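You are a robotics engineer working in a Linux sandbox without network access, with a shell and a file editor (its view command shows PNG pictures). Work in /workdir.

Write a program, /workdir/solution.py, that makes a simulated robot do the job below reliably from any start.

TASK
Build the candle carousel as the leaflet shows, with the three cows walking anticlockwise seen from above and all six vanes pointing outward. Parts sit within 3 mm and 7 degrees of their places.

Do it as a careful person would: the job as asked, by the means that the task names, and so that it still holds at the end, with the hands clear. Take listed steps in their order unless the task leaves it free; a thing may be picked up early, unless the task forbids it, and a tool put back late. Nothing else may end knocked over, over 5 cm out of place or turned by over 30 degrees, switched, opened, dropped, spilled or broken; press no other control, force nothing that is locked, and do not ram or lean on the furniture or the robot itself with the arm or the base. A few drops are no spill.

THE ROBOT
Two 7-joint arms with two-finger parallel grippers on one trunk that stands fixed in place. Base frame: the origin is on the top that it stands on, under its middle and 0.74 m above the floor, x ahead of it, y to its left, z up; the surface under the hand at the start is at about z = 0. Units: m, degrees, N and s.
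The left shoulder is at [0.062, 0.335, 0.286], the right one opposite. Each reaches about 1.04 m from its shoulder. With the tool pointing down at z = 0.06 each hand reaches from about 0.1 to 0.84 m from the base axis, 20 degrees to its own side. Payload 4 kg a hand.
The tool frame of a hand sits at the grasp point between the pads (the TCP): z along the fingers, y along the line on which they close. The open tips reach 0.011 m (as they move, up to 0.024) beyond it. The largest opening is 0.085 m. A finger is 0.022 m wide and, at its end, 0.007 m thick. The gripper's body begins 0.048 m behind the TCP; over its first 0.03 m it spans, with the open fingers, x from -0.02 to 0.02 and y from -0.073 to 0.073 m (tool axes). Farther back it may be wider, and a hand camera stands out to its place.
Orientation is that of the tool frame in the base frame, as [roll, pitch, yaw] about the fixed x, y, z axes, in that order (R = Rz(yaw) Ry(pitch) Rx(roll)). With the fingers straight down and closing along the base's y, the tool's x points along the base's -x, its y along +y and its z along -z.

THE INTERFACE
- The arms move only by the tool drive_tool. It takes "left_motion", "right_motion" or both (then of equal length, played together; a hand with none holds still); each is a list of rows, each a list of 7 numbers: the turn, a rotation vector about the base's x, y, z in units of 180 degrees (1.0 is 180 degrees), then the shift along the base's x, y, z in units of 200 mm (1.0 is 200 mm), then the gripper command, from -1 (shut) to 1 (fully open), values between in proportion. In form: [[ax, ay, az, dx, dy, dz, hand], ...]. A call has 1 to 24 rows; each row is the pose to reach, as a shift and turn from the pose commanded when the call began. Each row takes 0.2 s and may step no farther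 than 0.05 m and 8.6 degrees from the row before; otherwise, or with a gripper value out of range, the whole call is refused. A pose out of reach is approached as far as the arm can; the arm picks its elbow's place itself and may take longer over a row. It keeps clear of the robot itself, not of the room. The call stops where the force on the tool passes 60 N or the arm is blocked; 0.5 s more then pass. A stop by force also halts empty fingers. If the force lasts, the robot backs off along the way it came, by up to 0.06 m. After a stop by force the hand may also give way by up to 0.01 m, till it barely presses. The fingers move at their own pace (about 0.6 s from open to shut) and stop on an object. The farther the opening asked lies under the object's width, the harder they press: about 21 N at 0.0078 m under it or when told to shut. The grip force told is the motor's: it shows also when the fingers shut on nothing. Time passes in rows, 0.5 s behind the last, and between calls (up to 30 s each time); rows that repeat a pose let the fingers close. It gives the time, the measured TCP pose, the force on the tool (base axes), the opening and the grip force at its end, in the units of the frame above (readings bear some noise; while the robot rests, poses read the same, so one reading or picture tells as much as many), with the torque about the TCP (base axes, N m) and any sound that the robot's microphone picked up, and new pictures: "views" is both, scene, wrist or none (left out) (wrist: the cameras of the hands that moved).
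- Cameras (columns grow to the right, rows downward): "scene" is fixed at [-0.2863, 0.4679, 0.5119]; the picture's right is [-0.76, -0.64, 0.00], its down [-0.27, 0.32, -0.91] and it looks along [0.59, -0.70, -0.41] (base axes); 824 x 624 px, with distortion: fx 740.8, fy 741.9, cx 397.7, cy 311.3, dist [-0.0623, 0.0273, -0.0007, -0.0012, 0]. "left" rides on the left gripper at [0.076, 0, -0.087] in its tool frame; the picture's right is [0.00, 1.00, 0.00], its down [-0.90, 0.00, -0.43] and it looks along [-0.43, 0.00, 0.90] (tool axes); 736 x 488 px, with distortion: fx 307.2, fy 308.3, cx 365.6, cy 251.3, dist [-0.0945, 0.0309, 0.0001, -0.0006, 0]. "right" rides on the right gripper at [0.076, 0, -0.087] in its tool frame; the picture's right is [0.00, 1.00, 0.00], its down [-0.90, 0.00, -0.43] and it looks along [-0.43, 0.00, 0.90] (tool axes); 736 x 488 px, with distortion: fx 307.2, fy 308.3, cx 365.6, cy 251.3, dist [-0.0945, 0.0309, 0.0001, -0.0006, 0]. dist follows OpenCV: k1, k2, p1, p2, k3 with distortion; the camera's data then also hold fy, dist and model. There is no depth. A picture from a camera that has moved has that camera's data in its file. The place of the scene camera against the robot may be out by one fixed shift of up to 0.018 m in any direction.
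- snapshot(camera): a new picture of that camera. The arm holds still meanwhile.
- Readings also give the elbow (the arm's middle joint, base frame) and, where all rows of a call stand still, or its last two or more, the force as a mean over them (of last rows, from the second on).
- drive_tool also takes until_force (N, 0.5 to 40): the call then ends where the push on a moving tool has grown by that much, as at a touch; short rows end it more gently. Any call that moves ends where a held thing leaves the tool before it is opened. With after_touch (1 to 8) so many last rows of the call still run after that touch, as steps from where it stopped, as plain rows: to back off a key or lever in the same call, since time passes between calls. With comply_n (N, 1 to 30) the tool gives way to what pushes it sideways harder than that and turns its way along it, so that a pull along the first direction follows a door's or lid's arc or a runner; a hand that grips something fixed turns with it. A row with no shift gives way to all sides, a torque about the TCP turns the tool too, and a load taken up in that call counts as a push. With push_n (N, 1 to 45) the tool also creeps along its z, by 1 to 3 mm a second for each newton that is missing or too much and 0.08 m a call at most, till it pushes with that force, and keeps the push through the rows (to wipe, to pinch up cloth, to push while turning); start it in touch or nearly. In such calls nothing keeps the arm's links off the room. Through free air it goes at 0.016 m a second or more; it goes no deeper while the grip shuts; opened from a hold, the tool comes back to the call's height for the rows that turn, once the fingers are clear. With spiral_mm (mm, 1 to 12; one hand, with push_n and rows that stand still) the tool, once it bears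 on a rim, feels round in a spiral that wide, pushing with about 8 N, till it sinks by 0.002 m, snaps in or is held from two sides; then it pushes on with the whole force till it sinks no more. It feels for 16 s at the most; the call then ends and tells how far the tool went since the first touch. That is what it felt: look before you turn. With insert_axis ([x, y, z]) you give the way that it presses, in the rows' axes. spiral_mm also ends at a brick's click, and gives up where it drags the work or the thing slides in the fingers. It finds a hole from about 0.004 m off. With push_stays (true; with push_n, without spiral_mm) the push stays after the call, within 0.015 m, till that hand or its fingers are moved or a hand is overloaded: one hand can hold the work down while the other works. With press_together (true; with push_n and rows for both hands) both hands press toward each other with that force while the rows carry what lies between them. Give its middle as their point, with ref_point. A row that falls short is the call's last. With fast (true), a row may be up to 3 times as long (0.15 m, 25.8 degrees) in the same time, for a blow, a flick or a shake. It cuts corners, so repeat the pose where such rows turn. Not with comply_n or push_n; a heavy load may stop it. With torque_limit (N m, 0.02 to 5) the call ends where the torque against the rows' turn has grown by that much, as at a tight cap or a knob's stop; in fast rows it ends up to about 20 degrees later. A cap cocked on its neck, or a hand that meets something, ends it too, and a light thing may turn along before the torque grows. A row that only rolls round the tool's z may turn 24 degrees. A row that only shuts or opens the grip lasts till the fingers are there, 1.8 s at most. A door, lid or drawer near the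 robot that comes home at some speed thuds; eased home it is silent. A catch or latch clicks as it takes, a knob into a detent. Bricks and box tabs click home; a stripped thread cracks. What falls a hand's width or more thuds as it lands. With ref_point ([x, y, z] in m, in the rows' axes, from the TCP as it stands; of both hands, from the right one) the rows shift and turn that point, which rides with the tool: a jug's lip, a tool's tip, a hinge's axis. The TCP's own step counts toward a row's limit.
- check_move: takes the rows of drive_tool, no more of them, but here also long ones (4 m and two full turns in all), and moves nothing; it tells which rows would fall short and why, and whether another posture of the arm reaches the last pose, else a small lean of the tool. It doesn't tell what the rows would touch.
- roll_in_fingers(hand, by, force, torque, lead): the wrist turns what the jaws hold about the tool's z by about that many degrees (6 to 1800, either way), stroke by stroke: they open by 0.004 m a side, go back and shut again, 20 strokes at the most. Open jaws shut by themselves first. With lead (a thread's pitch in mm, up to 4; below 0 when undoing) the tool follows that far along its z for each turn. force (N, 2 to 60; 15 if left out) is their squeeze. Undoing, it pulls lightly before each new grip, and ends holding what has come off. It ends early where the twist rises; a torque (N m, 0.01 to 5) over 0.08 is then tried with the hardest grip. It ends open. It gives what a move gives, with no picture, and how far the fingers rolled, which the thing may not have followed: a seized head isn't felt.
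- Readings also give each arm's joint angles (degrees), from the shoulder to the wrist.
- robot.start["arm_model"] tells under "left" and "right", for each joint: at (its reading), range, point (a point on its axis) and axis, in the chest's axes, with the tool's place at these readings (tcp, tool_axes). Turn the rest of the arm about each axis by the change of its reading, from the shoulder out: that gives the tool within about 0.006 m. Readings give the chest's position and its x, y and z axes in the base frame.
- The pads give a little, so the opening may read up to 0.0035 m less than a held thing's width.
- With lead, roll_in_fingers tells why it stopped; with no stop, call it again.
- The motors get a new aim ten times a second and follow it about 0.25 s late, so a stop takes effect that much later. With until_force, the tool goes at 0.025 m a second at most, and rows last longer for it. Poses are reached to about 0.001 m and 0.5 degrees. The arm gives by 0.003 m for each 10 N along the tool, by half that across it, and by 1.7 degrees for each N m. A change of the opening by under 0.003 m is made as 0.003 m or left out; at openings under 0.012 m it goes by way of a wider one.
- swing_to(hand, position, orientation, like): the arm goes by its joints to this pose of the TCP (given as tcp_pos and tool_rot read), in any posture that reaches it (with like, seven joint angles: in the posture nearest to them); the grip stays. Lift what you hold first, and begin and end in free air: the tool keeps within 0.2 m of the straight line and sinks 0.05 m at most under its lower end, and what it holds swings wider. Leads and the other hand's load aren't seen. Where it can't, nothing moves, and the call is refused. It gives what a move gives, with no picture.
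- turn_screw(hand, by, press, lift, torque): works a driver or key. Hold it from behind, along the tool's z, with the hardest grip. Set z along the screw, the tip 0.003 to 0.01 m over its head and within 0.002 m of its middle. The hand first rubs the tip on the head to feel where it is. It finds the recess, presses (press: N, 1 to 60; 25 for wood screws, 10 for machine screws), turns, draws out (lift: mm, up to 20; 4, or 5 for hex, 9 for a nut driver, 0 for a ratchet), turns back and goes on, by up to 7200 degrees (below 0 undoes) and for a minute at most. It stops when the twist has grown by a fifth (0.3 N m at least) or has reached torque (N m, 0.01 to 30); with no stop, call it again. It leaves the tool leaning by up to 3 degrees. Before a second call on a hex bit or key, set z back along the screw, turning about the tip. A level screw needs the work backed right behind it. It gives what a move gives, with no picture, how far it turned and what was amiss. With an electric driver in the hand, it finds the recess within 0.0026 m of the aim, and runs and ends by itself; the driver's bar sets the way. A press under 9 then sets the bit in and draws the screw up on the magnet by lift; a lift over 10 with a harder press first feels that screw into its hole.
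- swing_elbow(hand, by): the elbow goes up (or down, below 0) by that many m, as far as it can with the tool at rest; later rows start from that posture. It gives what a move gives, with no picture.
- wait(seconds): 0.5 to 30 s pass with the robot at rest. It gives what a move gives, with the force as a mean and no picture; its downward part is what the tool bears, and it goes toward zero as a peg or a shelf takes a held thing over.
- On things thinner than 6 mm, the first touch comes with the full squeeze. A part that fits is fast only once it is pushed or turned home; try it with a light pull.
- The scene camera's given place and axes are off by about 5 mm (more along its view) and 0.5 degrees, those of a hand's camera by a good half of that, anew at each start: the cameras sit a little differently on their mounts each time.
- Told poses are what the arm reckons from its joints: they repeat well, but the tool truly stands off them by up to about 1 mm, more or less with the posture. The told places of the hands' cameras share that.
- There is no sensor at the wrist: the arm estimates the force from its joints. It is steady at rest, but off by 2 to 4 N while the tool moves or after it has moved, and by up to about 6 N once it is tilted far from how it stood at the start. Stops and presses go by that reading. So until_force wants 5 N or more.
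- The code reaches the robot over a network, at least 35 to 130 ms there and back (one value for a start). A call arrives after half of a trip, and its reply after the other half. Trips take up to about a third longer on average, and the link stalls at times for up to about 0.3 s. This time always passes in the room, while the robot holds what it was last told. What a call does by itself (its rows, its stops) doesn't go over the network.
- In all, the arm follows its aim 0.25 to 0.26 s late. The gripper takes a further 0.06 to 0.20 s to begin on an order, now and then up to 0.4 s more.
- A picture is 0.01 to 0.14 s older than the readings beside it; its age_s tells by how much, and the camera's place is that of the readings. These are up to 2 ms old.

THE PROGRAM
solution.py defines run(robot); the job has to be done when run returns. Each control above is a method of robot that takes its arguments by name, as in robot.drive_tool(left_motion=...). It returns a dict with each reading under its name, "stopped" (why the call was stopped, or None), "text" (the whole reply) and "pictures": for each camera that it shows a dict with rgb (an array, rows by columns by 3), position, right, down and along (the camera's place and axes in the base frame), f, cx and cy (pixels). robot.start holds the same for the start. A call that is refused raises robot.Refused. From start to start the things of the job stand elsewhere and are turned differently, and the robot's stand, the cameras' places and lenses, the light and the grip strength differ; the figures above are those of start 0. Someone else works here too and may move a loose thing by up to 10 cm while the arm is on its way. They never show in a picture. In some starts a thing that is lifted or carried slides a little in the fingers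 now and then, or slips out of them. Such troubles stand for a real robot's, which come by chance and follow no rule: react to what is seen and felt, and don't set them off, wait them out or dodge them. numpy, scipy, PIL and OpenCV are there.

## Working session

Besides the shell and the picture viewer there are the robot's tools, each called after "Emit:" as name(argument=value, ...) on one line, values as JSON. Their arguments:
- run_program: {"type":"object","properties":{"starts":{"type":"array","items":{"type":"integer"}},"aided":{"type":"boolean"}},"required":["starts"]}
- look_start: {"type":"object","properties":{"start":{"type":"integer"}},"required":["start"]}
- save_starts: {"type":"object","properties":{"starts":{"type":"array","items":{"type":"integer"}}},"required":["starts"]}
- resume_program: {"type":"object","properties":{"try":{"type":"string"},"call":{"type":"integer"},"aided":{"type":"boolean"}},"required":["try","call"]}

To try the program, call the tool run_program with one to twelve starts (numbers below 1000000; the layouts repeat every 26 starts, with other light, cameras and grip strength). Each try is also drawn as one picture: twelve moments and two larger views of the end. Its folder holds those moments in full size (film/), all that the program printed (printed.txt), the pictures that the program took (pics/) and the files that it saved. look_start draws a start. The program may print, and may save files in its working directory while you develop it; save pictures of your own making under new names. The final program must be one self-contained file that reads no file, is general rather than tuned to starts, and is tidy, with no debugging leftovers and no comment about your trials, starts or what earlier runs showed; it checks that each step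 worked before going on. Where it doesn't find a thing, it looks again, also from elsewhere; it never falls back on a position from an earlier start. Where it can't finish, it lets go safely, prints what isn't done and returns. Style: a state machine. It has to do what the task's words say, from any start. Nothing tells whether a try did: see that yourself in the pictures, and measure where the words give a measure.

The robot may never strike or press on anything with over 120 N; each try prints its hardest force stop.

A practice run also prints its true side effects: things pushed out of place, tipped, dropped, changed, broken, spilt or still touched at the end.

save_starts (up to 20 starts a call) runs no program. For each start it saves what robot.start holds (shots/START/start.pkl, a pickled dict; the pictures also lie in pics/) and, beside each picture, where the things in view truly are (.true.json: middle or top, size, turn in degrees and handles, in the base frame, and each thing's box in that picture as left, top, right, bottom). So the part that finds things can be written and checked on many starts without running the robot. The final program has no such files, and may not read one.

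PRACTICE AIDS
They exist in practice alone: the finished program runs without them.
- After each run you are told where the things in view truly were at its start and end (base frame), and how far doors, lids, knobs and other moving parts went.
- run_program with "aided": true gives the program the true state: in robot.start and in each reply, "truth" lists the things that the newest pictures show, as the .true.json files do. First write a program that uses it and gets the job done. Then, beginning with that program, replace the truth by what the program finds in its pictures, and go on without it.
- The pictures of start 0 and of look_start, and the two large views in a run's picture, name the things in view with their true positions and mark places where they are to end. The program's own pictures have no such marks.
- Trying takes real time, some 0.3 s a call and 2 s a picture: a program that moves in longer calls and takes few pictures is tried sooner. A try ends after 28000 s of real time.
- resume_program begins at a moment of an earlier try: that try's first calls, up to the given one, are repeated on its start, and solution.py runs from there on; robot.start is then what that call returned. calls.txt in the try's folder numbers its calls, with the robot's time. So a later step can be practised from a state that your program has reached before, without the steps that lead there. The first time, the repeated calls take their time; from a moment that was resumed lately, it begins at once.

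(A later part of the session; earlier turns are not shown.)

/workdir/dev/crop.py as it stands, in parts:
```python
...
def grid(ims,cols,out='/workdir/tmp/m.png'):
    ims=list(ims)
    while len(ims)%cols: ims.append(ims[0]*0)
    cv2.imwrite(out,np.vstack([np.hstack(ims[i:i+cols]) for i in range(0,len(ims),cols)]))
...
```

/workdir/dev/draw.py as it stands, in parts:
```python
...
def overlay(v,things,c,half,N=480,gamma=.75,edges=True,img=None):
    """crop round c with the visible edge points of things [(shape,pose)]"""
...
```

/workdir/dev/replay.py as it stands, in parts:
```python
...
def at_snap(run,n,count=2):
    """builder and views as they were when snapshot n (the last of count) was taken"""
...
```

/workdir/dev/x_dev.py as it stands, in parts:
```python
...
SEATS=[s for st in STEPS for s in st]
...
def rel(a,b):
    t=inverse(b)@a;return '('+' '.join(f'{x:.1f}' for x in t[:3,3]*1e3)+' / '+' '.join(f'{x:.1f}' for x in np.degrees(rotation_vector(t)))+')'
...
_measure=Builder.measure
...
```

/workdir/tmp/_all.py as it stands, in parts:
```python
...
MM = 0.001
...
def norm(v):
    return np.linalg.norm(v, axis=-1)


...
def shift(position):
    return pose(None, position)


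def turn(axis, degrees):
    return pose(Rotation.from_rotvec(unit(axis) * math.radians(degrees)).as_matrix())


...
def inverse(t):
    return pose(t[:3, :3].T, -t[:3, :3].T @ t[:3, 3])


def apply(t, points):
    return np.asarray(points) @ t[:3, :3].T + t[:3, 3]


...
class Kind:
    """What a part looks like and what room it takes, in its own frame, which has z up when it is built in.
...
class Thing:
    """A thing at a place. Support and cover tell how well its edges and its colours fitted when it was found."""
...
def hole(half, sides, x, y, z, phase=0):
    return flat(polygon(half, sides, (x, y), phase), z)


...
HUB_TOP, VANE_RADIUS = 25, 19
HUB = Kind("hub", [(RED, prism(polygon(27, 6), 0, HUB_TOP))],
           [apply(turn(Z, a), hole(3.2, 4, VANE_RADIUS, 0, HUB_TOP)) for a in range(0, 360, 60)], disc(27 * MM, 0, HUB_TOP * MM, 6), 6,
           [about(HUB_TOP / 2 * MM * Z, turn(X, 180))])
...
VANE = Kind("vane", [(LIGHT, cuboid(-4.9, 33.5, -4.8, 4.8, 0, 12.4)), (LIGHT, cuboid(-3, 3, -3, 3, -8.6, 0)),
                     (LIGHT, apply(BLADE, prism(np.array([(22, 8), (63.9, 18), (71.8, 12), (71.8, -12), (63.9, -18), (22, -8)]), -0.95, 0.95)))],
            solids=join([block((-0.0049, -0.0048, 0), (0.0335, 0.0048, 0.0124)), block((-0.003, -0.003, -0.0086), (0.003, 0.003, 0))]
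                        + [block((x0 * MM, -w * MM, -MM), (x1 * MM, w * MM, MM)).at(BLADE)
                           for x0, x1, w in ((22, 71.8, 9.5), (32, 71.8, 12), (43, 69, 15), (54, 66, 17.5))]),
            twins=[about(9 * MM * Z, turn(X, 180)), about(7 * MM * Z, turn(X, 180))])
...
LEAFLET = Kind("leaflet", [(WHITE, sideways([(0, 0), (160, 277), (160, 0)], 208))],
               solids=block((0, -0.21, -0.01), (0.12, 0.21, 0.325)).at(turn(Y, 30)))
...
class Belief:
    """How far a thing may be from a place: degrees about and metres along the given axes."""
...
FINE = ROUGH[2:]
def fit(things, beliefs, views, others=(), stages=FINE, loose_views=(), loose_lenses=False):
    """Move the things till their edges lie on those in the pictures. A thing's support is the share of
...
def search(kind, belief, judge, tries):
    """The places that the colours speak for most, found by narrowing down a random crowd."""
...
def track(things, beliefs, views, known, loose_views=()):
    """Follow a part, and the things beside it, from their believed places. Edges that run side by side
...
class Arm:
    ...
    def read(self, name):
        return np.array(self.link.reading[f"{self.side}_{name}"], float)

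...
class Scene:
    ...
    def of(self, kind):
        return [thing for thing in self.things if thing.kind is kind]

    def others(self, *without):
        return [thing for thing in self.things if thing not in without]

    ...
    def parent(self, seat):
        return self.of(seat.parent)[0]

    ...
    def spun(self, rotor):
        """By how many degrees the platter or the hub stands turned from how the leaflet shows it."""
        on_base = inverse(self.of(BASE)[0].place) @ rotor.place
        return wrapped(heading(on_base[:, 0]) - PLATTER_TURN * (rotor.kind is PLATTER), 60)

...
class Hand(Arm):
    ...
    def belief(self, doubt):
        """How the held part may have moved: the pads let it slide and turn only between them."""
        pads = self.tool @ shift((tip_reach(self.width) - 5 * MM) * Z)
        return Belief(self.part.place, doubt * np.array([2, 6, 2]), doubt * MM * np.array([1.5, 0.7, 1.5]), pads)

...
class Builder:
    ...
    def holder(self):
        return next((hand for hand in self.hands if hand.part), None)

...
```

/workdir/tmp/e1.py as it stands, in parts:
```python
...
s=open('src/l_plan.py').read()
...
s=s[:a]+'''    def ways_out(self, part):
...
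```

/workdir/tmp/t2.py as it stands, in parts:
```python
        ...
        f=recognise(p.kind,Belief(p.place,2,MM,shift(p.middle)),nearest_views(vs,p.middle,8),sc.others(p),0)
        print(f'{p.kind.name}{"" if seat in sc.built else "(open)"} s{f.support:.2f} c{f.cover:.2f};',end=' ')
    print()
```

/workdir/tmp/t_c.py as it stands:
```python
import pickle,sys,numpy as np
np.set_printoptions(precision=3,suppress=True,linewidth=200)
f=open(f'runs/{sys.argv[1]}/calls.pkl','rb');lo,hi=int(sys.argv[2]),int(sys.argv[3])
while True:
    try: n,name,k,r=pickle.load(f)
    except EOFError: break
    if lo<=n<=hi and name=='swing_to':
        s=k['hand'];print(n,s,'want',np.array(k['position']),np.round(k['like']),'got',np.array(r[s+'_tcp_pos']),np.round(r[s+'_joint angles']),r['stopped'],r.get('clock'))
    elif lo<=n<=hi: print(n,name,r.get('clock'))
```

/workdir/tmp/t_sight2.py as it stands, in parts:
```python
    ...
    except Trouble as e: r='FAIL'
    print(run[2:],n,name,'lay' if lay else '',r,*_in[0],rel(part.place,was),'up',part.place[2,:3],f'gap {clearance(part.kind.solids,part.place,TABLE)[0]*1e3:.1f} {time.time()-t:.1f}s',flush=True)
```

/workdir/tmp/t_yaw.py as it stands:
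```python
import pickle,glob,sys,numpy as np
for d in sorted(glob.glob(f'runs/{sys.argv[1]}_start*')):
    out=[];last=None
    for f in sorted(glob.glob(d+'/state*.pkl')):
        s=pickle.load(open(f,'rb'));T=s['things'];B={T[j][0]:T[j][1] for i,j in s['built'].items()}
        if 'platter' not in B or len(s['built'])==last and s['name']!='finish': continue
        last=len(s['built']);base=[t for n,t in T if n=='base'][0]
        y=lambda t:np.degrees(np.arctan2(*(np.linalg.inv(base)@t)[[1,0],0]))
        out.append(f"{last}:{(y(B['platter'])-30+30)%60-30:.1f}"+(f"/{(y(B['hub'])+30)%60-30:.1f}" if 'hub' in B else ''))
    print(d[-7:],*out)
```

```bash
cd /workdir && export OPENBLAS_NUM_THREADS=1 && cat > tmp/t_comp.py <<'EOF'
exec(open('/workdir/dev/replay.py').read())
import re
HM=[apply(turn(Z,a),hole(3.2,4,VANE_RADIUS,0,HUB_TOP)) for a in range(0,360,60)]
def laden(sc,t):
    return Kind(t.kind.name,[(c,apply(inverse(t.place)@p.place,pts)) for p in (t,*sc.riders(t)) for c,pts in zip(p.shape.colours,p.shape.pieces)],HM)
cases=[]
for f in sorted(glob.glob('/workdir/runs/01[89]_start*/log.txt')):
    L=open(f).read().splitlines();seat=None
    for i,l in enumerate(L):
        m=re.search(r'CARRY seat (\d+)',l)
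        if m: seat=int(m[1])
        if 'ENTER vane' in l: cases.append((f.split('/')[3],int(L[i-1][1:].split()[0]),seat,'rim' in l,L[i-1]))
class H:
    def __init__(s,v): s.look=lambda:v
out=[]
for run,n,seat,rim,l in cases[int(sys.argv[1])::2]:
    b,vs=at_snap(run,n,2);seat=SEATS[seat];sc=b.scene;hub=sc.parent(seat);part=b.holder.part;R=sc.riders(hub)
    if len(R)<2: continue
    def miss(p,h): return (inverse(h@seat.offset)@p)[:2,3]*1e3
    t=time.time();p0,h0=part.place,hub.place;K=laden(sc,hub);t1=time.time()-t
    tr=[Thing(VANE,p0),Thing(K,h0)];bel=[b.holder.belief(1),Belief(h0,(1.5,1.5,5),MM)]
    track(tr,bel,vs,sc.others(part,hub,*R),vs[1:]);c=miss(tr[0].place,tr[1].place);sc_=tr[1].support;h1=tr[1].place;p1=tr[0].place
    riders=[Thing(VANE,h1@inverse(h0)@r.place) for r in R];oth=sc.others(part,hub,*R)+riders
    t2=[Thing(VANE,p1),Thing(HUB,h1)];fit(t2,[bel[0],Belief(h1,0.7,.3*MM)],vs,oth,FINE,vs[1:]);d=miss(t2[0].place,t2[1].place)
    try: _measure(b,part,[H(v) for v in vs],seat,False)
    except Trouble: pass
    a=miss(part.place,hub.place)
    out.append((rim,len(R),norm(a),norm(c),norm(d),hub.support,sc_,t2[1].support))
    if rim or norm(c)>.9 or norm(d)>.9 or hub.support<.7: print(run[1:],n,len(R),'rim' if rim else 'IN ','now',a,f's{hub.support:.2f} comp',c,f's{sc_:.2f} then',d,f's{t2[1].support:.2f}',rel(h1,hub.place),f'{t1:.2f}s',flush=True)
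pickle.dump(out,open(f'/workdir/tmp/comp{sys.argv[1]}.pkl','wb'))
EOF
(timeout 550 python3 tmp/t_comp.py 0 > tmp/s0.txt 2>&1 & timeout 550 python3 tmp/t_comp.py 1 > tmp/s1.txt 2>&1; wait); cat tmp/s0.txt tmp/s1.txt | sort | cut -c1-200; python3 - <<'EOF'
import pickle,numpy as np
np.set_printoptions(precision=2,suppress=True,linewidth=200)
o=np.array(sum((pickle.load(open(f'/workdir/tmp/comp{k}.pkl','rb')) for k in (0,1)),[]),float)
for r in (0,1):
    x=o[o[:,0]==r];print('rim' if r else 'in',len(x));print(np.percentile(x[:,2:],[5,50,90,100],axis=0))
EOF
```

```text
18_start55 1253 5 IN  now [ 0.12 -0.41] s0.75 comp [ 0.77 -1.04] s0.65 then [ 0.39 -0.93] s0.74 (-0.2 -0.0 -0.6 / 0.8 0.9 0.2) 0.01s
18_start59 1085 5 rim now [-0.16 -0.32] s0.90 comp [-0.09 -0.45] s0.81 then [-0.14 -0.4 ] s0.90 (-0.1 -0.0 -0.2 / 0.0 -0.0 -0.2) 0.01s
18_start70 1012 3 rim now [ 0.01 -0.29] s0.71 comp [ 0.03 -0.2 ] s0.80 then [-0.19 -0.24] s0.71 (0.5 0.3 -0.2 / 0.3 -0.6 -0.3) 0.00s
18_start70 1019 3 rim now [0.36 0.75] s0.71 comp [0.58 0.78] s0.82 then [0.61 0.77] s0.72 (0.5 0.5 -0.3 / 0.4 -0.7 -0.2) 0.01s
18_start70 1035 3 rim now [-0.25 -0.94] s0.76 comp [ 0.01 -0.93] s0.80 then [ 0.01 -0.66] s0.70 (0.4 0.5 -0.6 / 0.4 -0.7 -0.2) 0.00s
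18_start70 1048 3 rim now [-0.37  0.46] s0.76 comp [-0.42  0.6 ] s0.80 then [-0.41  0.74] s0.73 (0.2 0.1 0.0 / 0.3 -0.4 -0.3) 0.00s
18_start70 1062 3 IN  now [ 0.95 -0.3 ] s0.74 comp [ 0.9  -0.27] s0.82 then [ 0.94 -0.26] s0.73 (0.4 0.1 -0.1 / 0.2 -0.4 -0.1) 0.00s
18_start70 1204 4 rim now [-0.03 -0.48] s0.83 comp [-0.39 -0.1 ] s0.74 then [-0.23 -0.3 ] s0.69 (0.4 0.6 0.6 / 0.4 0.0 -0.2) 0.01s
18_start70 1292 5 IN  now [ 0.1  -0.25] s0.83 comp [1.55 1.1 ] s0.62 then [ 0.11 -0.13] s0.80 (1.2 0.9 0.7 / -0.6 0.5 -0.1) 0.01s
18_start70 887 2 rim now [ 0.06 -0.06] s0.93 comp [ 0.07 -0.07] s0.83 then [ 0.05 -0.06] s0.93 (0.0 0.0 -0.0 / 0.1 -0.1 0.1) 0.00s
18_start70 993 3 rim now [ 0.22 -0.27] s0.75 comp [ 0.37 -0.31] s0.79 then [ 0.31 -0.22] s0.74 (0.4 0.1 -0.2 / -0.1 -0.5 -0.0) 0.01s
18_start71 917 3 IN  now [-0.33  0.12] s0.87 comp [-0.36 -0.12] s0.74 then [-1.38  0.62] s0.61 (-0.2 -0.3 -0.1 / -0.3 0.1 0.0) 0.00s
19_start76 1008 5 IN  now [ 0.79 -0.28] s0.89 comp [ 0.59 -0.85] s0.81 then [ 0.65 -0.61] s0.88 (0.0 0.1 -0.1 / 0.1 0.2 0.1) 0.01s
19_start76 962 5 rim now [0.25 0.34] s0.88 comp [0.16 0.07] s0.81 then [0.26 0.31] s0.87 (0.0 0.1 -0.0 / 0.2 0.3 0.1) 0.01s
19_start76 973 5 rim now [ 0.26 -0.36] s0.86 comp [ 0.15 -0.29] s0.82 then [ 0.29 -0.13] s0.87 (0.0 0.2 0.1 / 0.3 0.2 0.1) 0.01s
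19_start76 994 5 rim now [-0.35 -0.38] s0.86 comp [-0.47 -0.56] s0.82 then [-0.33 -0.42] s0.87 (-0.0 0.1 -0.0 / 0.1 0.3 0.0) 0.01s
19_start77 1052 4 rim now [0.44 0.01] s0.90 comp [ 0.38 -0.06] s0.79 then [0.45 0.  ] s0.90 (-0.1 -0.1 0.1 / -0.1 -0.0 -0.1) 0.01s
19_start77 1151 5 rim now [ 0.11 -0.15] s0.89 comp [ 0.17 -0.29] s0.77 then [ 0.09 -0.15] s0.89 (0.2 0.0 -0.1 / 0.1 -0.1 0.1) 0.01s
19_start83 1259 5 rim now [0.21 0.66] s0.56 comp [-0.08 -0.99] s0.48 then [-0.25 -0.37] s0.47 (-0.9 1.4 -0.6 / 0.1 -0.9 -0.9) 0.01s
19_start83 1280 5 rim now [1.66 0.55] s0.52 comp [ 1.99 -0.28] s0.40 then [2.03 0.24] s0.49 (0.2 -0.3 -1.1 / -0.4 -1.3 0.4) 0.01s
19_start83 996 2 rim now [ 0.16 -0.18] s0.87 comp [ 0.13 -0.09] s0.86 then [ 0.08 -0.24] s0.87 (-0.0 0.0 0.0 / 0.2 0.1 -0.2) 0.00s
19_start84 1014 2 rim now [ 0.25 -0.41] s0.90 comp [ 0.26 -0.48] s0.86 then [ 0.26 -0.46] s0.90 (-0.0 -0.0 -0.1 / -0.1 -0.0 0.0) 0.00s
19_start84 1118 3 rim now [-0.4   0.03] s0.92 comp [-0.34  0.03] s0.88 then [-0.39  0.04] s0.92 (0.0 -0.0 -0.1 / 0.1 0.1 -0.1) 0.01s
19_start84 1132 3 rim now [-0.26  0.24] s0.93 comp [-0.28  0.2 ] s0.88 then [-0.27  0.21] s0.93 (0.1 0.0 -0.0 / 0.1 -0.0 -0.1) 0.00s
19_start84 1146 3 rim now [-0.15  0.44] s0.92 comp [-0.1   0.43] s0.87 then [-0.12  0.47] s0.92 (0.0 0.0 -0.2 / 0.1 0.0 -0.2) 0.01s
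19_start88 1283 5 rim now [ 0.42 -0.36] s0.87 comp [ 0.34 -0.23] s0.77 then [ 0.45 -0.26] s0.85 (-0.1 0.2 0.2 / -0.1 0.2 0.3) 0.01s
19_start94 874 2 rim now [-0.02 -0.04] s0.94 comp [-0.03 -0.19] s0.86 then [-0.04 -0.12] s0.94 (-0.1 0.0 0.1 / -0.0 0.1 0.1) 0.00s
in 95
[[0.06 0.09 0.06 0.79 0.65 0.74]
 [0.29 0.35 0.28 0.88 0.81 0.87]
 [0.52 0.63 0.58 0.92 0.87 0.93]
 [1.   1.9  1.52 0.95 0.89 0.95]]
rim 22
[[0.09 0.16 0.13 0.57 0.5  0.5 ]
 [0.44 0.4  0.41 0.87 0.81 0.87]
 [0.82 0.97 0.83 0.93 0.87 0.93]
 [1.74 2.01 2.05 0.94 0.88 0.94]]
```

```bash
cd /workdir && export OPENBLAS_NUM_THREADS=1 && cat > tmp/t_wide.py <<'EOF'
exec(open('/workdir/tmp/t_comp.py').read().split('cases=[]')[0])
ims=[]
for n in (1172,1241,1244,1259,1265,1280,1284,1296,1306,1425):
    b,vs=at_snap('019_start83',n,2);sc=b.scene;hub=sc.of(HUB)[0];R=sc.riders(hub);K=laden(sc,hub);oth=sc.others(hub,*R);t=time.time()
    top=hub.place@shift(12*MM*Z)
    f=Thing(K,hub.place);track([f],[Belief(hub.place,(3,3,8),1.5*MM,top)],vs,oth,vs[1:])
    print(n,len(R),'wide',rel(f.place,hub.place),f's{f.support:.2f} c{f.cover:.2f}','abs',f.place[:3,3]*1e3,f.place[:3,2],f'spun {sc.spun(Thing(HUB,f.place)):.1f}','view',rel(vs[1].offset,np.eye(4)),'age',vs[0].age,vs[1].age,f'{time.time()-t:.1f}s',flush=True)
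    if n in(1241,1259,1296):
        for v in vs:
            im=overlay(v,[(t.shape,t.place) for t in oth if norm(t.middle-f.middle)<.2 and t.kind is not LEAFLET]+[(f.shape,f.place)],f.middle,.085,500);cv2.putText(im,f'{n}',(5,18),0,.6,(0,255,255),2);ims.append(im)
grid(ims[::2]+ims[1::2],3)
EOF
python3 tmp/t_wide.py; python3 tmp/t_c.py 019_start83 1229 1243
```

```text
1172 4 wide (0.2 0.0 0.2 / 0.1 -2.5 0.2) s0.78 c0.63 abs [280.83 -81.74 154.06] [-0.04 -0.02  1.  ] spun -0.3 view (-0.3 0.4 1.5 / -0.0 -0.0 0.0) age 0.034 0.043 0.8s
1241 5 wide (1.4 1.5 0.5 / 0.2 -0.2 0.2) s0.79 c0.36 abs [282.66 -81.27 154.3 ] [-0.04 -0.02  1.  ] spun -0.2 view (0.1 -0.9 -1.1 / 0.1 0.0 -0.0) age 0.023 0.045 0.5s
1244 5 wide (-0.2 0.1 0.6 / 0.3 -0.2 1.3) s0.85 c0.41 abs [282.29 -81.04 154.42] [-0.04 -0.02  1.  ] spun -0.2 view (0.1 -0.0 0.2 / -0.0 -0.2 0.1) age 0.025 0.037 0.6s
1259 5 wide (0.4 0.6 3.1 / -2.6 -0.9 -0.6) s0.60 c0.37 abs [282.69 -81.12 154.33] [-0.03 -0.02  1.  ] spun 0.7 view (-0.1 0.1 -0.1 / 0.0 0.0 0.0) age 0.042 0.03 0.6s
1265 5 wide (0.0 0.2 3.9 / -5.7 0.4 -0.3) s0.57 c0.40 abs [281.86 -81.36 154.56] [0.02 0.   1.  ] spun 0.5 view (-0.4 0.0 -0.0 / 0.0 0.0 -0.0) age 0.031 0.043 0.5s
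1280 5 wide (-1.0 1.4 9.5 / -7.3 2.3 -4.0) s0.52 c0.44 abs [278.27 -82.76 152.83] [0.12 0.01 0.99] spun -4.7 view (0.0 -0.6 -0.1 / 0.0 -0.0 0.0) age 0.053 0.051 0.5s
1284 5 wide (-1.7 2.3 7.8 / -4.8 0.6 -6.3) s0.49 c0.41 abs [278.1  -81.7  150.91] [ 0.09 -0.04  1.  ] spun -7.0 view (0.1 -0.4 -0.1 / 0.0 0.0 -0.0) age 0.029 0.033 0.6s
1296 5 wide (2.8 1.9 8.5 / -1.2 -8.7 -2.6) s0.50 c0.52 abs [281.79 -84.42 151.21] [-0.08 -0.    1.  ] spun -3.8 view (0.6 -0.6 -0.6 / 0.1 0.0 0.0) age 0.046 0.024 0.6s
1306 5 wide (-0.1 1.3 0.3 / 3.3 -0.3 -6.3) s0.45 c0.13 abs [278.78 -82.65 143.23] [-0.   -0.14  0.99] spun -7.0 view (-0.6 -0.4 0.4 / 0.0 -0.1 0.0) age 0.035 0.036 0.7s
1425 5 wide (-0.1 2.6 10.3 / -1.9 -6.3 -2.8) s0.77 c0.57 abs [280.17 -81.95 154.03] [-0.04 -0.01  1.  ] spun -5.5 view (0.8 -0.2 -0.3 / -0.0 0.0 0.0) age 0.049 0.035 0.6s
1229 snapshot None
1230 right want [ 0.602 -0.082  0.432] [ 12.   6.  -7. 113.  69. -13.  38.] got [ 0.602 -0.083  0.432] [ 13.   6.  -5. 113.  72. -13.  36.] None 1924.0
1231 right want [ 0.482 -0.347  0.565] [ -3. -23. -13. 112.  41.  32.  36.] got [ 0.481 -0.347  0.565] [ -2. -23. -12. 112.  41.  32.  36.] None 1927.0
1232 right want [ 0.282 -0.294  0.553] [-25. -20. -25.  76.   0. 105.  41.] got [ 0.282 -0.294  0.553] [-22. -20. -24.  76.   1. 105.  40.] None 1931.5
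1233 left want [0.314 0.132 0.178] [ 16.  29.  -2. 105. -21.  73.  -4.] got [0.315 0.132 0.178] [ 16.  28.  -2. 105. -21.  73.  -4.] None 1936.7
1234 left want [ 0.3   -0.069  0.296] [ 61.  22.   0.  81.   3.  77. -91.] got [ 0.3   -0.07   0.296] [ 62.  22.   1.  81.   3.  77. -90.] None 1941.8
1235 left want [ 0.302 -0.068  0.246] [ 61.  24.   0.  87.   3.  69. -91.] got [ 0.302 -0.068  0.246] [ 61.  24.   1.  87.   3.  69. -90.] None 1943.0
1236 drive_tool 1944.2
1237 right want [ 0.383 -0.214  0.422] [ -7.   3. -13.  85. -16.  92. -21.] got [ 0.382 -0.214  0.422] [-12.   3. -18.  85. -15.  92. -21.] None 1950.4
1238 right want [ 0.409 -0.105  0.266] [  7.  26.  -2.  93. -33.  80. -81.] got [ 0.409 -0.105  0.266] [  6.  26.  -3.  93. -32.  80. -81.] None 1954.2
1239 right want [ 0.399 -0.076  0.212] [ 12.  32.   0.  97. -37.  75. -96.] got [ 0.399 -0.076  0.212] [ 11.  32.  -1.  97. -37.  74. -96.] None 1955.8
1240 snapshot None
1241 snapshot None
1242 drive_tool 1958.8
1243 snapshot None
```

View /workdir/tmp/m.png

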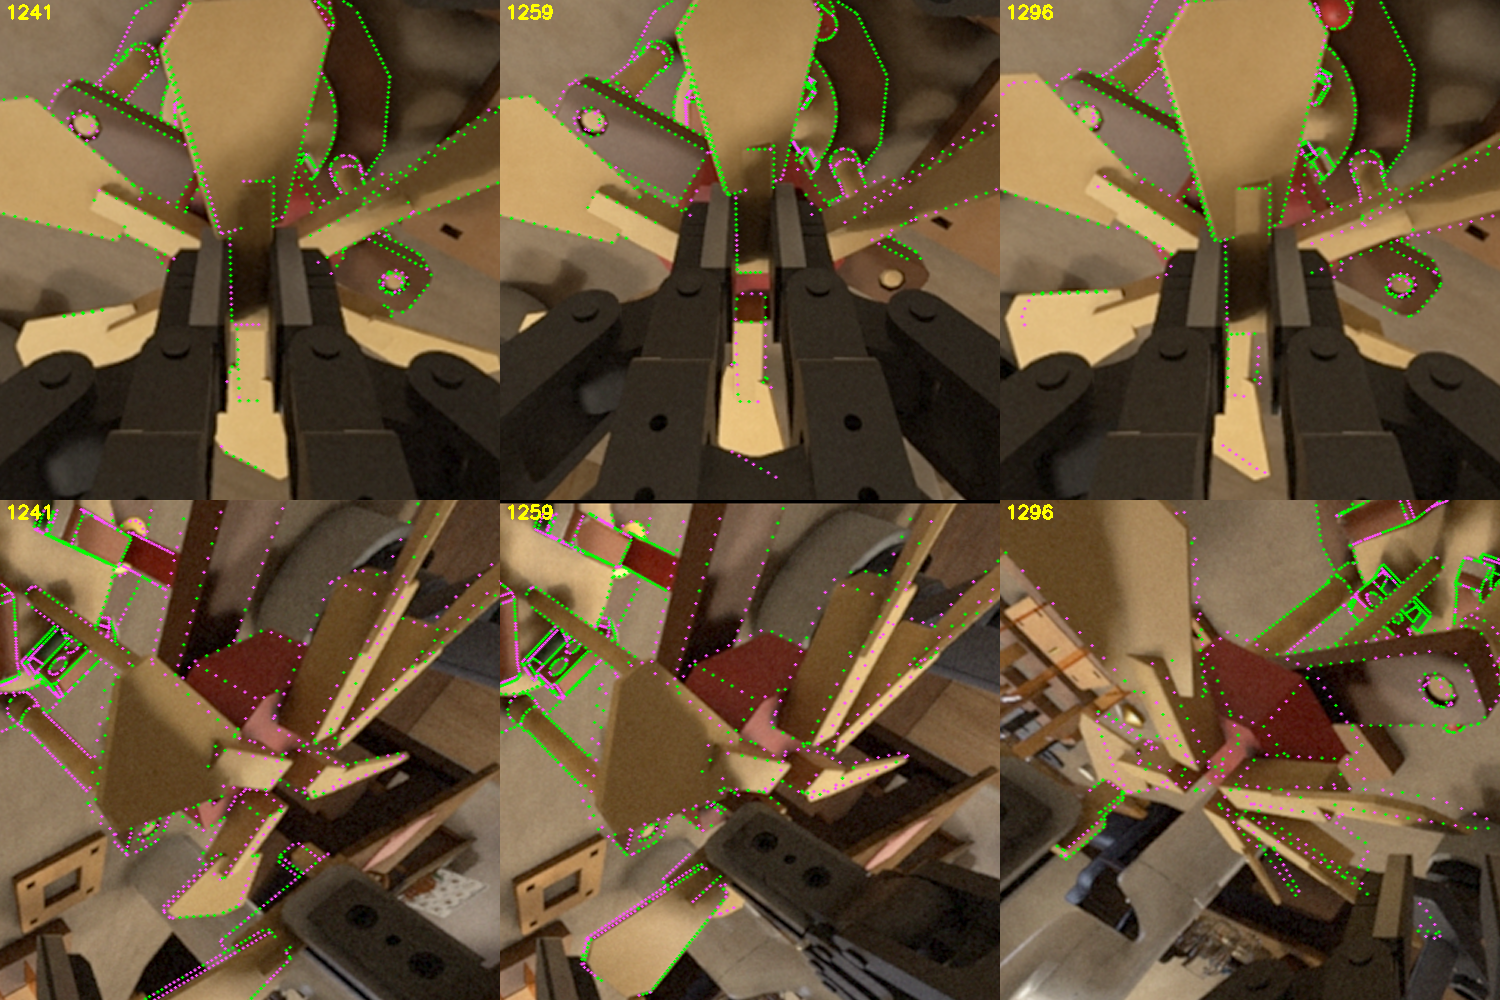

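```bash
cd /workdir && for s in 87 79 88 77 84; do echo "== $s"; grep -h -B5 -E "TROUBLE" runs/019_start$s/log.txt | grep -v -E "CHOOSE|EXAMINE|RELEASE|SURVEY|^--" | sed -E 's/ [0-9]+s [0-9]+r\]/]/; s/: the force on the tool changed.*/ FORCE/; s/; the commanded pose.*//' | cut -c1-190; done; grep -h spun runs/019_start74/log.txt | head -3; python3 tmp/t_yaw.py 019 | awk '{print $1,$2,$3,$4,$5,$10,$11,$12,$NF}'
```

```text
== 87
[72] PICK left vane ASIDE at [ 379.39 -111.42   11.38] up[0.16 0.99 0.02] cost 2.86 w21 o27 z[-0.26 -0.97  0.  ] x[ 0.97 -0.26  0.  ] tip[-5.35 -0.64  1.9 ]
[75]   sight vane (-0.4 1.0 -0.6 / 1.1 -0.4 -0.4) s0.81/c0.95 s0.50/c0.68 s0.44/c0.80
[77]   STOPPED drive_tool stopped in row 10 (left hand) FORCE
[78]   STOPPED drive_tool stopped in row 2 (left hand) FORCE
[78] TROUBLE the left hand met something
[127] PICK left vane ASIDE at [ 379.62 -111.29   11.55] up[0.16 0.99 0.02] cost 4.83 w21 o27 z[-0.26 -0.97  0.  ] x[ 0.97 -0.26  0.  ] tip[-5.35 -0.64  1.9 ]
[130]   sight vane (-0.3 1.2 -0.6 / 1.1 -0.5 -0.4) s0.81/c0.95 s0.56/c0.66 s0.42/c0.80
[132]   STOPPED drive_tool stopped in row 10 (left hand) FORCE
[133]   STOPPED drive_tool stopped in row 2 (left hand) FORCE
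[133] TROUBLE the left hand met something
[184] PICK left vane ASIDE at [ 379.66 -111.38   11.73] up[0.16 0.99 0.02] cost 6.85 w21 o27 z[-0.26 -0.97  0.  ] x[ 0.97 -0.26  0.  ] tip[-5.35 -0.64  1.9 ]
[187]   sight vane (-0.0 1.1 -0.8 / 1.0 -0.3 -0.3) s0.79/c0.95 s0.53/c0.64 s0.42/c0.44
[189]   STOPPED drive_tool stopped in row 10 (left hand) FORCE
[190]   STOPPED drive_tool stopped in row 2 (left hand) FORCE
[190] TROUBLE the left hand met something
[243] PICK right vane ASIDE at [ 379.7  -111.28   11.72] up[0.16 0.99 0.02] cost 9.02 w21 o27 z[-0.26 -0.97  0.  ] x[ 0.97 -0.26  0.  ] tip[-5.35 -0.64  1.9 ]
[249]   sight vane (-0.4 0.0 -0.4 / 0.9 -0.3 -0.6) s0.85/c0.80 s0.61/c0.51 s0.51/c0.21
[251]   STOPPED drive_tool stopped in row 10 (right hand) FORCE
[252]   STOPPED drive_tool stopped in row 2 (right hand) FORCE
[252] TROUBLE the right hand met something
[852] PICK left vane ASIDE at [ 379.62 -111.28   12.04] up[0.16 0.99 0.02] cost 10.82 w21 o27 z[-0.26 -0.97  0.  ] x[-0.97  0.26  0.  ] tip[-5.86 -2.57  1.9 ]
[858]   sight vane (0.1 -0.0 -0.7 / 0.0 -0.0 0.1) s0.80/c0.91 s0.56/c0.47 s0.47/c0.84
[860]   STOPPED drive_tool stopped in row 10 (left hand) FORCE
[861]   STOPPED drive_tool stopped in row 2 (left hand) FORCE
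[861] TROUBLE the left hand met something
[861] RECOVER 
[913] PICK left hub at [132.46  20.34  13.29] up[-0.    0.01  1.  ] cost 0.90 w54 o68 z[-0.22 -0.13 -0.97] x[ 0.84  0.48 -0.26] tip[ 0.45  0.26 14.43]
[917]   sight hub (0.0 -0.4 0.4 / -0.0 -0.0 -0.0) s0.88/c0.96 s0.83/c0.98
[921] TROUBLE the hub slipped in the left hand
[1071]   measure 2 vane (1.2 1.2 0.4 / -1.8 6.4 3.3) s0.86/c0.60 parent (-0.8 0.6 0.2 / 2.2 2.0 1.7) s0.95 | off (0.4 0.4 0.8 / -1.3 3.3 1.3)
[1071] PICK right vane at [ 185.37 -264.66    9.96] up[ 0.09 -0.96  0.25] cost 6.17 w2 o16 z[-0.26  0.85  0.45] x[-0.97 -0.23 -0.12] tip[56.55 -5.12  7.48]
[1078]   sight vane (0.1 -1.1 -0.7 / 0.6 -0.6 1.2) s0.86/c0.54 s0.57/c0.15 s0.66/c0.34
[1082]   STOPPED drive_tool stopped in row 3 (right hand): the held thing left the tool
[1082] TROUBLE the vane slipped in the right hand
[1441]   measure 2 vane (0.1 0.2 0.6 / 0.1 5.3 0.3) s0.88/c0.45 parent (0.5 0.5 0.0 / 2.2 -0.7 0.1) s0.88 | off (0.4 0.0 0.8 / 0.4 3.1 0.1)
[1441] DRAG right vane at [ 379.54 -111.39   12.8 ] way [-25.  -43.3   0. ] cost 4.54 z[-0.22  0.22 -0.95]
[1448]   sight vane (-0.6 -0.6 -0.0 / 0.7 -0.4 -0.0) s0.85/c0.58 s0.60/c-0.25 s0.62/c0.20
[1460]   sight vane (0.0 0.0 0.0 / 0.0 0.0 0.0) s0.55/c0.44 s0.58/c0.43 s0.47/c0.51 s0.49/c0.74
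[1460] TROUBLE the vane is not where it was expected
== 79
[1001] PICK left vane at [159.78 182.32   9.51] up[ 0.09 -0.96  0.26] cost 8.14 w2 o8 z[-0.    0.88  0.47] x[-1. -0. -0.] tip[55.   0.  10.2]
[1008]   sight vane (0.2 -1.2 -0.0 / -0.2 -0.7 0.3) s0.84/c0.65 s0.47/c0.19 s0.56/c0.50
[1010]   STOPPED drive_tool stopped in row 10 (left hand) FORCE
[1011]   STOPPED drive_tool stopped in row 2 (left hand) FORCE
[1011] TROUBLE the left hand met something
== 88
[432] PICK right pillar at [249.    12.06  30.77] up[-0.07  1.    0.  ] cost 2.82 w14 o28 z[-0.   -0.71 -0.71] x[ 0.    0.71 -0.71] tip[-0.   -5.66 51.84]
[440]   sight pillar (1.0 0.4 -1.4 / 0.5 -0.0 4.8) s0.69/c0.91
[442]   STOPPED drive_tool stopped in row 10 (right hand) FORCE
[443]   STOPPED drive_tool stopped in row 2 (right hand) FORCE
[443] TROUBLE the right hand met something
== 77
[628]   sight hub (-1.2 0.1 -0.2 / -0.6 1.3 0.3) s0.95/c0.95 s0.91/c0.96
[633]   measure 1 hub (0.4 0.3 0.7 / 0.6 -1.1 -0.1) s0.91/c0.73
[633] CARRY seat 9 cost 0.34 w54 o68 z[ 0.21 -0.14 -0.97] x[ 0.84 -0.48  0.25] tip[-0.17 -0.06 13.79]
[634]   STOPPED swing_to stopped (left hand): the held thing left the tool
[634] TROUBLE the hub slipped in the left hand
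== 84
[617]   measure 2 candle (0.4 -1.3 0.2 / -0.8 0.0 0.9) s0.86/c0.52 parent (0.5 -0.0 -0.1 / 0.1 -0.1 0.1) s0.88 | off (0.0 -0.3 -0.4 / -0.4 -0.0 0.6)
[617] PICK left vane ASIDE at [433.74 140.25  20.06] up[ 0.03 -0.45  0.89] cost 5.43 w15 o29 z[ 0.    0.57 -0.82] x[-1.  0.  0.] tip[2.   2.87 2.1 ]
[622]   sight vane (0.7 0.5 1.1 / 0.1 0.5 0.2) s0.84/c0.98 s0.55/c0.81 s0.50/c0.93
[625] TROUBLE the left hand shut to 10 mm instead of 15
[193 359s 579r]   spun platter 16.8 -> 1.8
[280 520s 774r]   spun platter 1.5 -> 1.5
[360 665s 960r]   spun platter 1.9 -> 1.9
start74 1:16.6 2:1.8 3:1.5 4:2.0 9:2.1 10:2.1/-9.4 11:2.1/-0.7 16:2.8/-0.9
start76 1:18.0 2:1.1 3:0.8 4:0.2 9:0.2 10:0.2/-16.6 11:0.2/-2.1 16:1.1/0.4
start77 1:-19.4 2:-19.7 3:-15.1 4:-0.7 9:-0.7 10:-1.0/-9.0 11:-1.0/-0.3 16:-1.0/-0.8
start78 1:16.5 2:2.6 3:0.8 4:2.2 9:2.1 10:2.0/11.0 11:2.0/2.7 16:1.6/0.9
start79 1:-19.2 2:-1.3 3:-2.0 4:-2.4 9:-2.5 10:-2.5/13.3 11:-2.5/1.3 16:-2.7/-1.6
start83 1:21.2 2:1.0 3:2.1 4:1.1 9:1.2 10:1.2/7.7 11:1.2/1.2 15:0.4/-0.4
start84 1:13.5 2:0.3 3:0.3 4:0.8 9:0.5 10:0.5/15.1 11:0.5/1.4 16:-0.1/0.3
start86 1:11.1 2:2.4 3:0.3 4:-0.1 9:-0.1 10:-0.1/-16.9 11:-0.1/-1.4 16:0.6/-1.3
start87 1:15.5 2:11.3 3:0.6 4:0.8 9:0.8 10:1.6/13.9 11:1.6/1.8 16:1.1/0.2
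start88 1:13.8 2:0.1 3:0.2 4:1.6 9:0.9 10:0.8/15.3 11:0.8/0.9 16:-0.0/1.0
start89 1:-19.4 2:-1.4 3:-1.1 4:-1.2 9:-1.4 10:-1.3/-12.2 11:-1.3/-2.4 16:-0.4/0.1
start94 1:12.3 2:1.4 3:0.7 4:1.5 9:1.5 10:1.5/23.0 11:1.5/1.3 16:1.6/0.7
```

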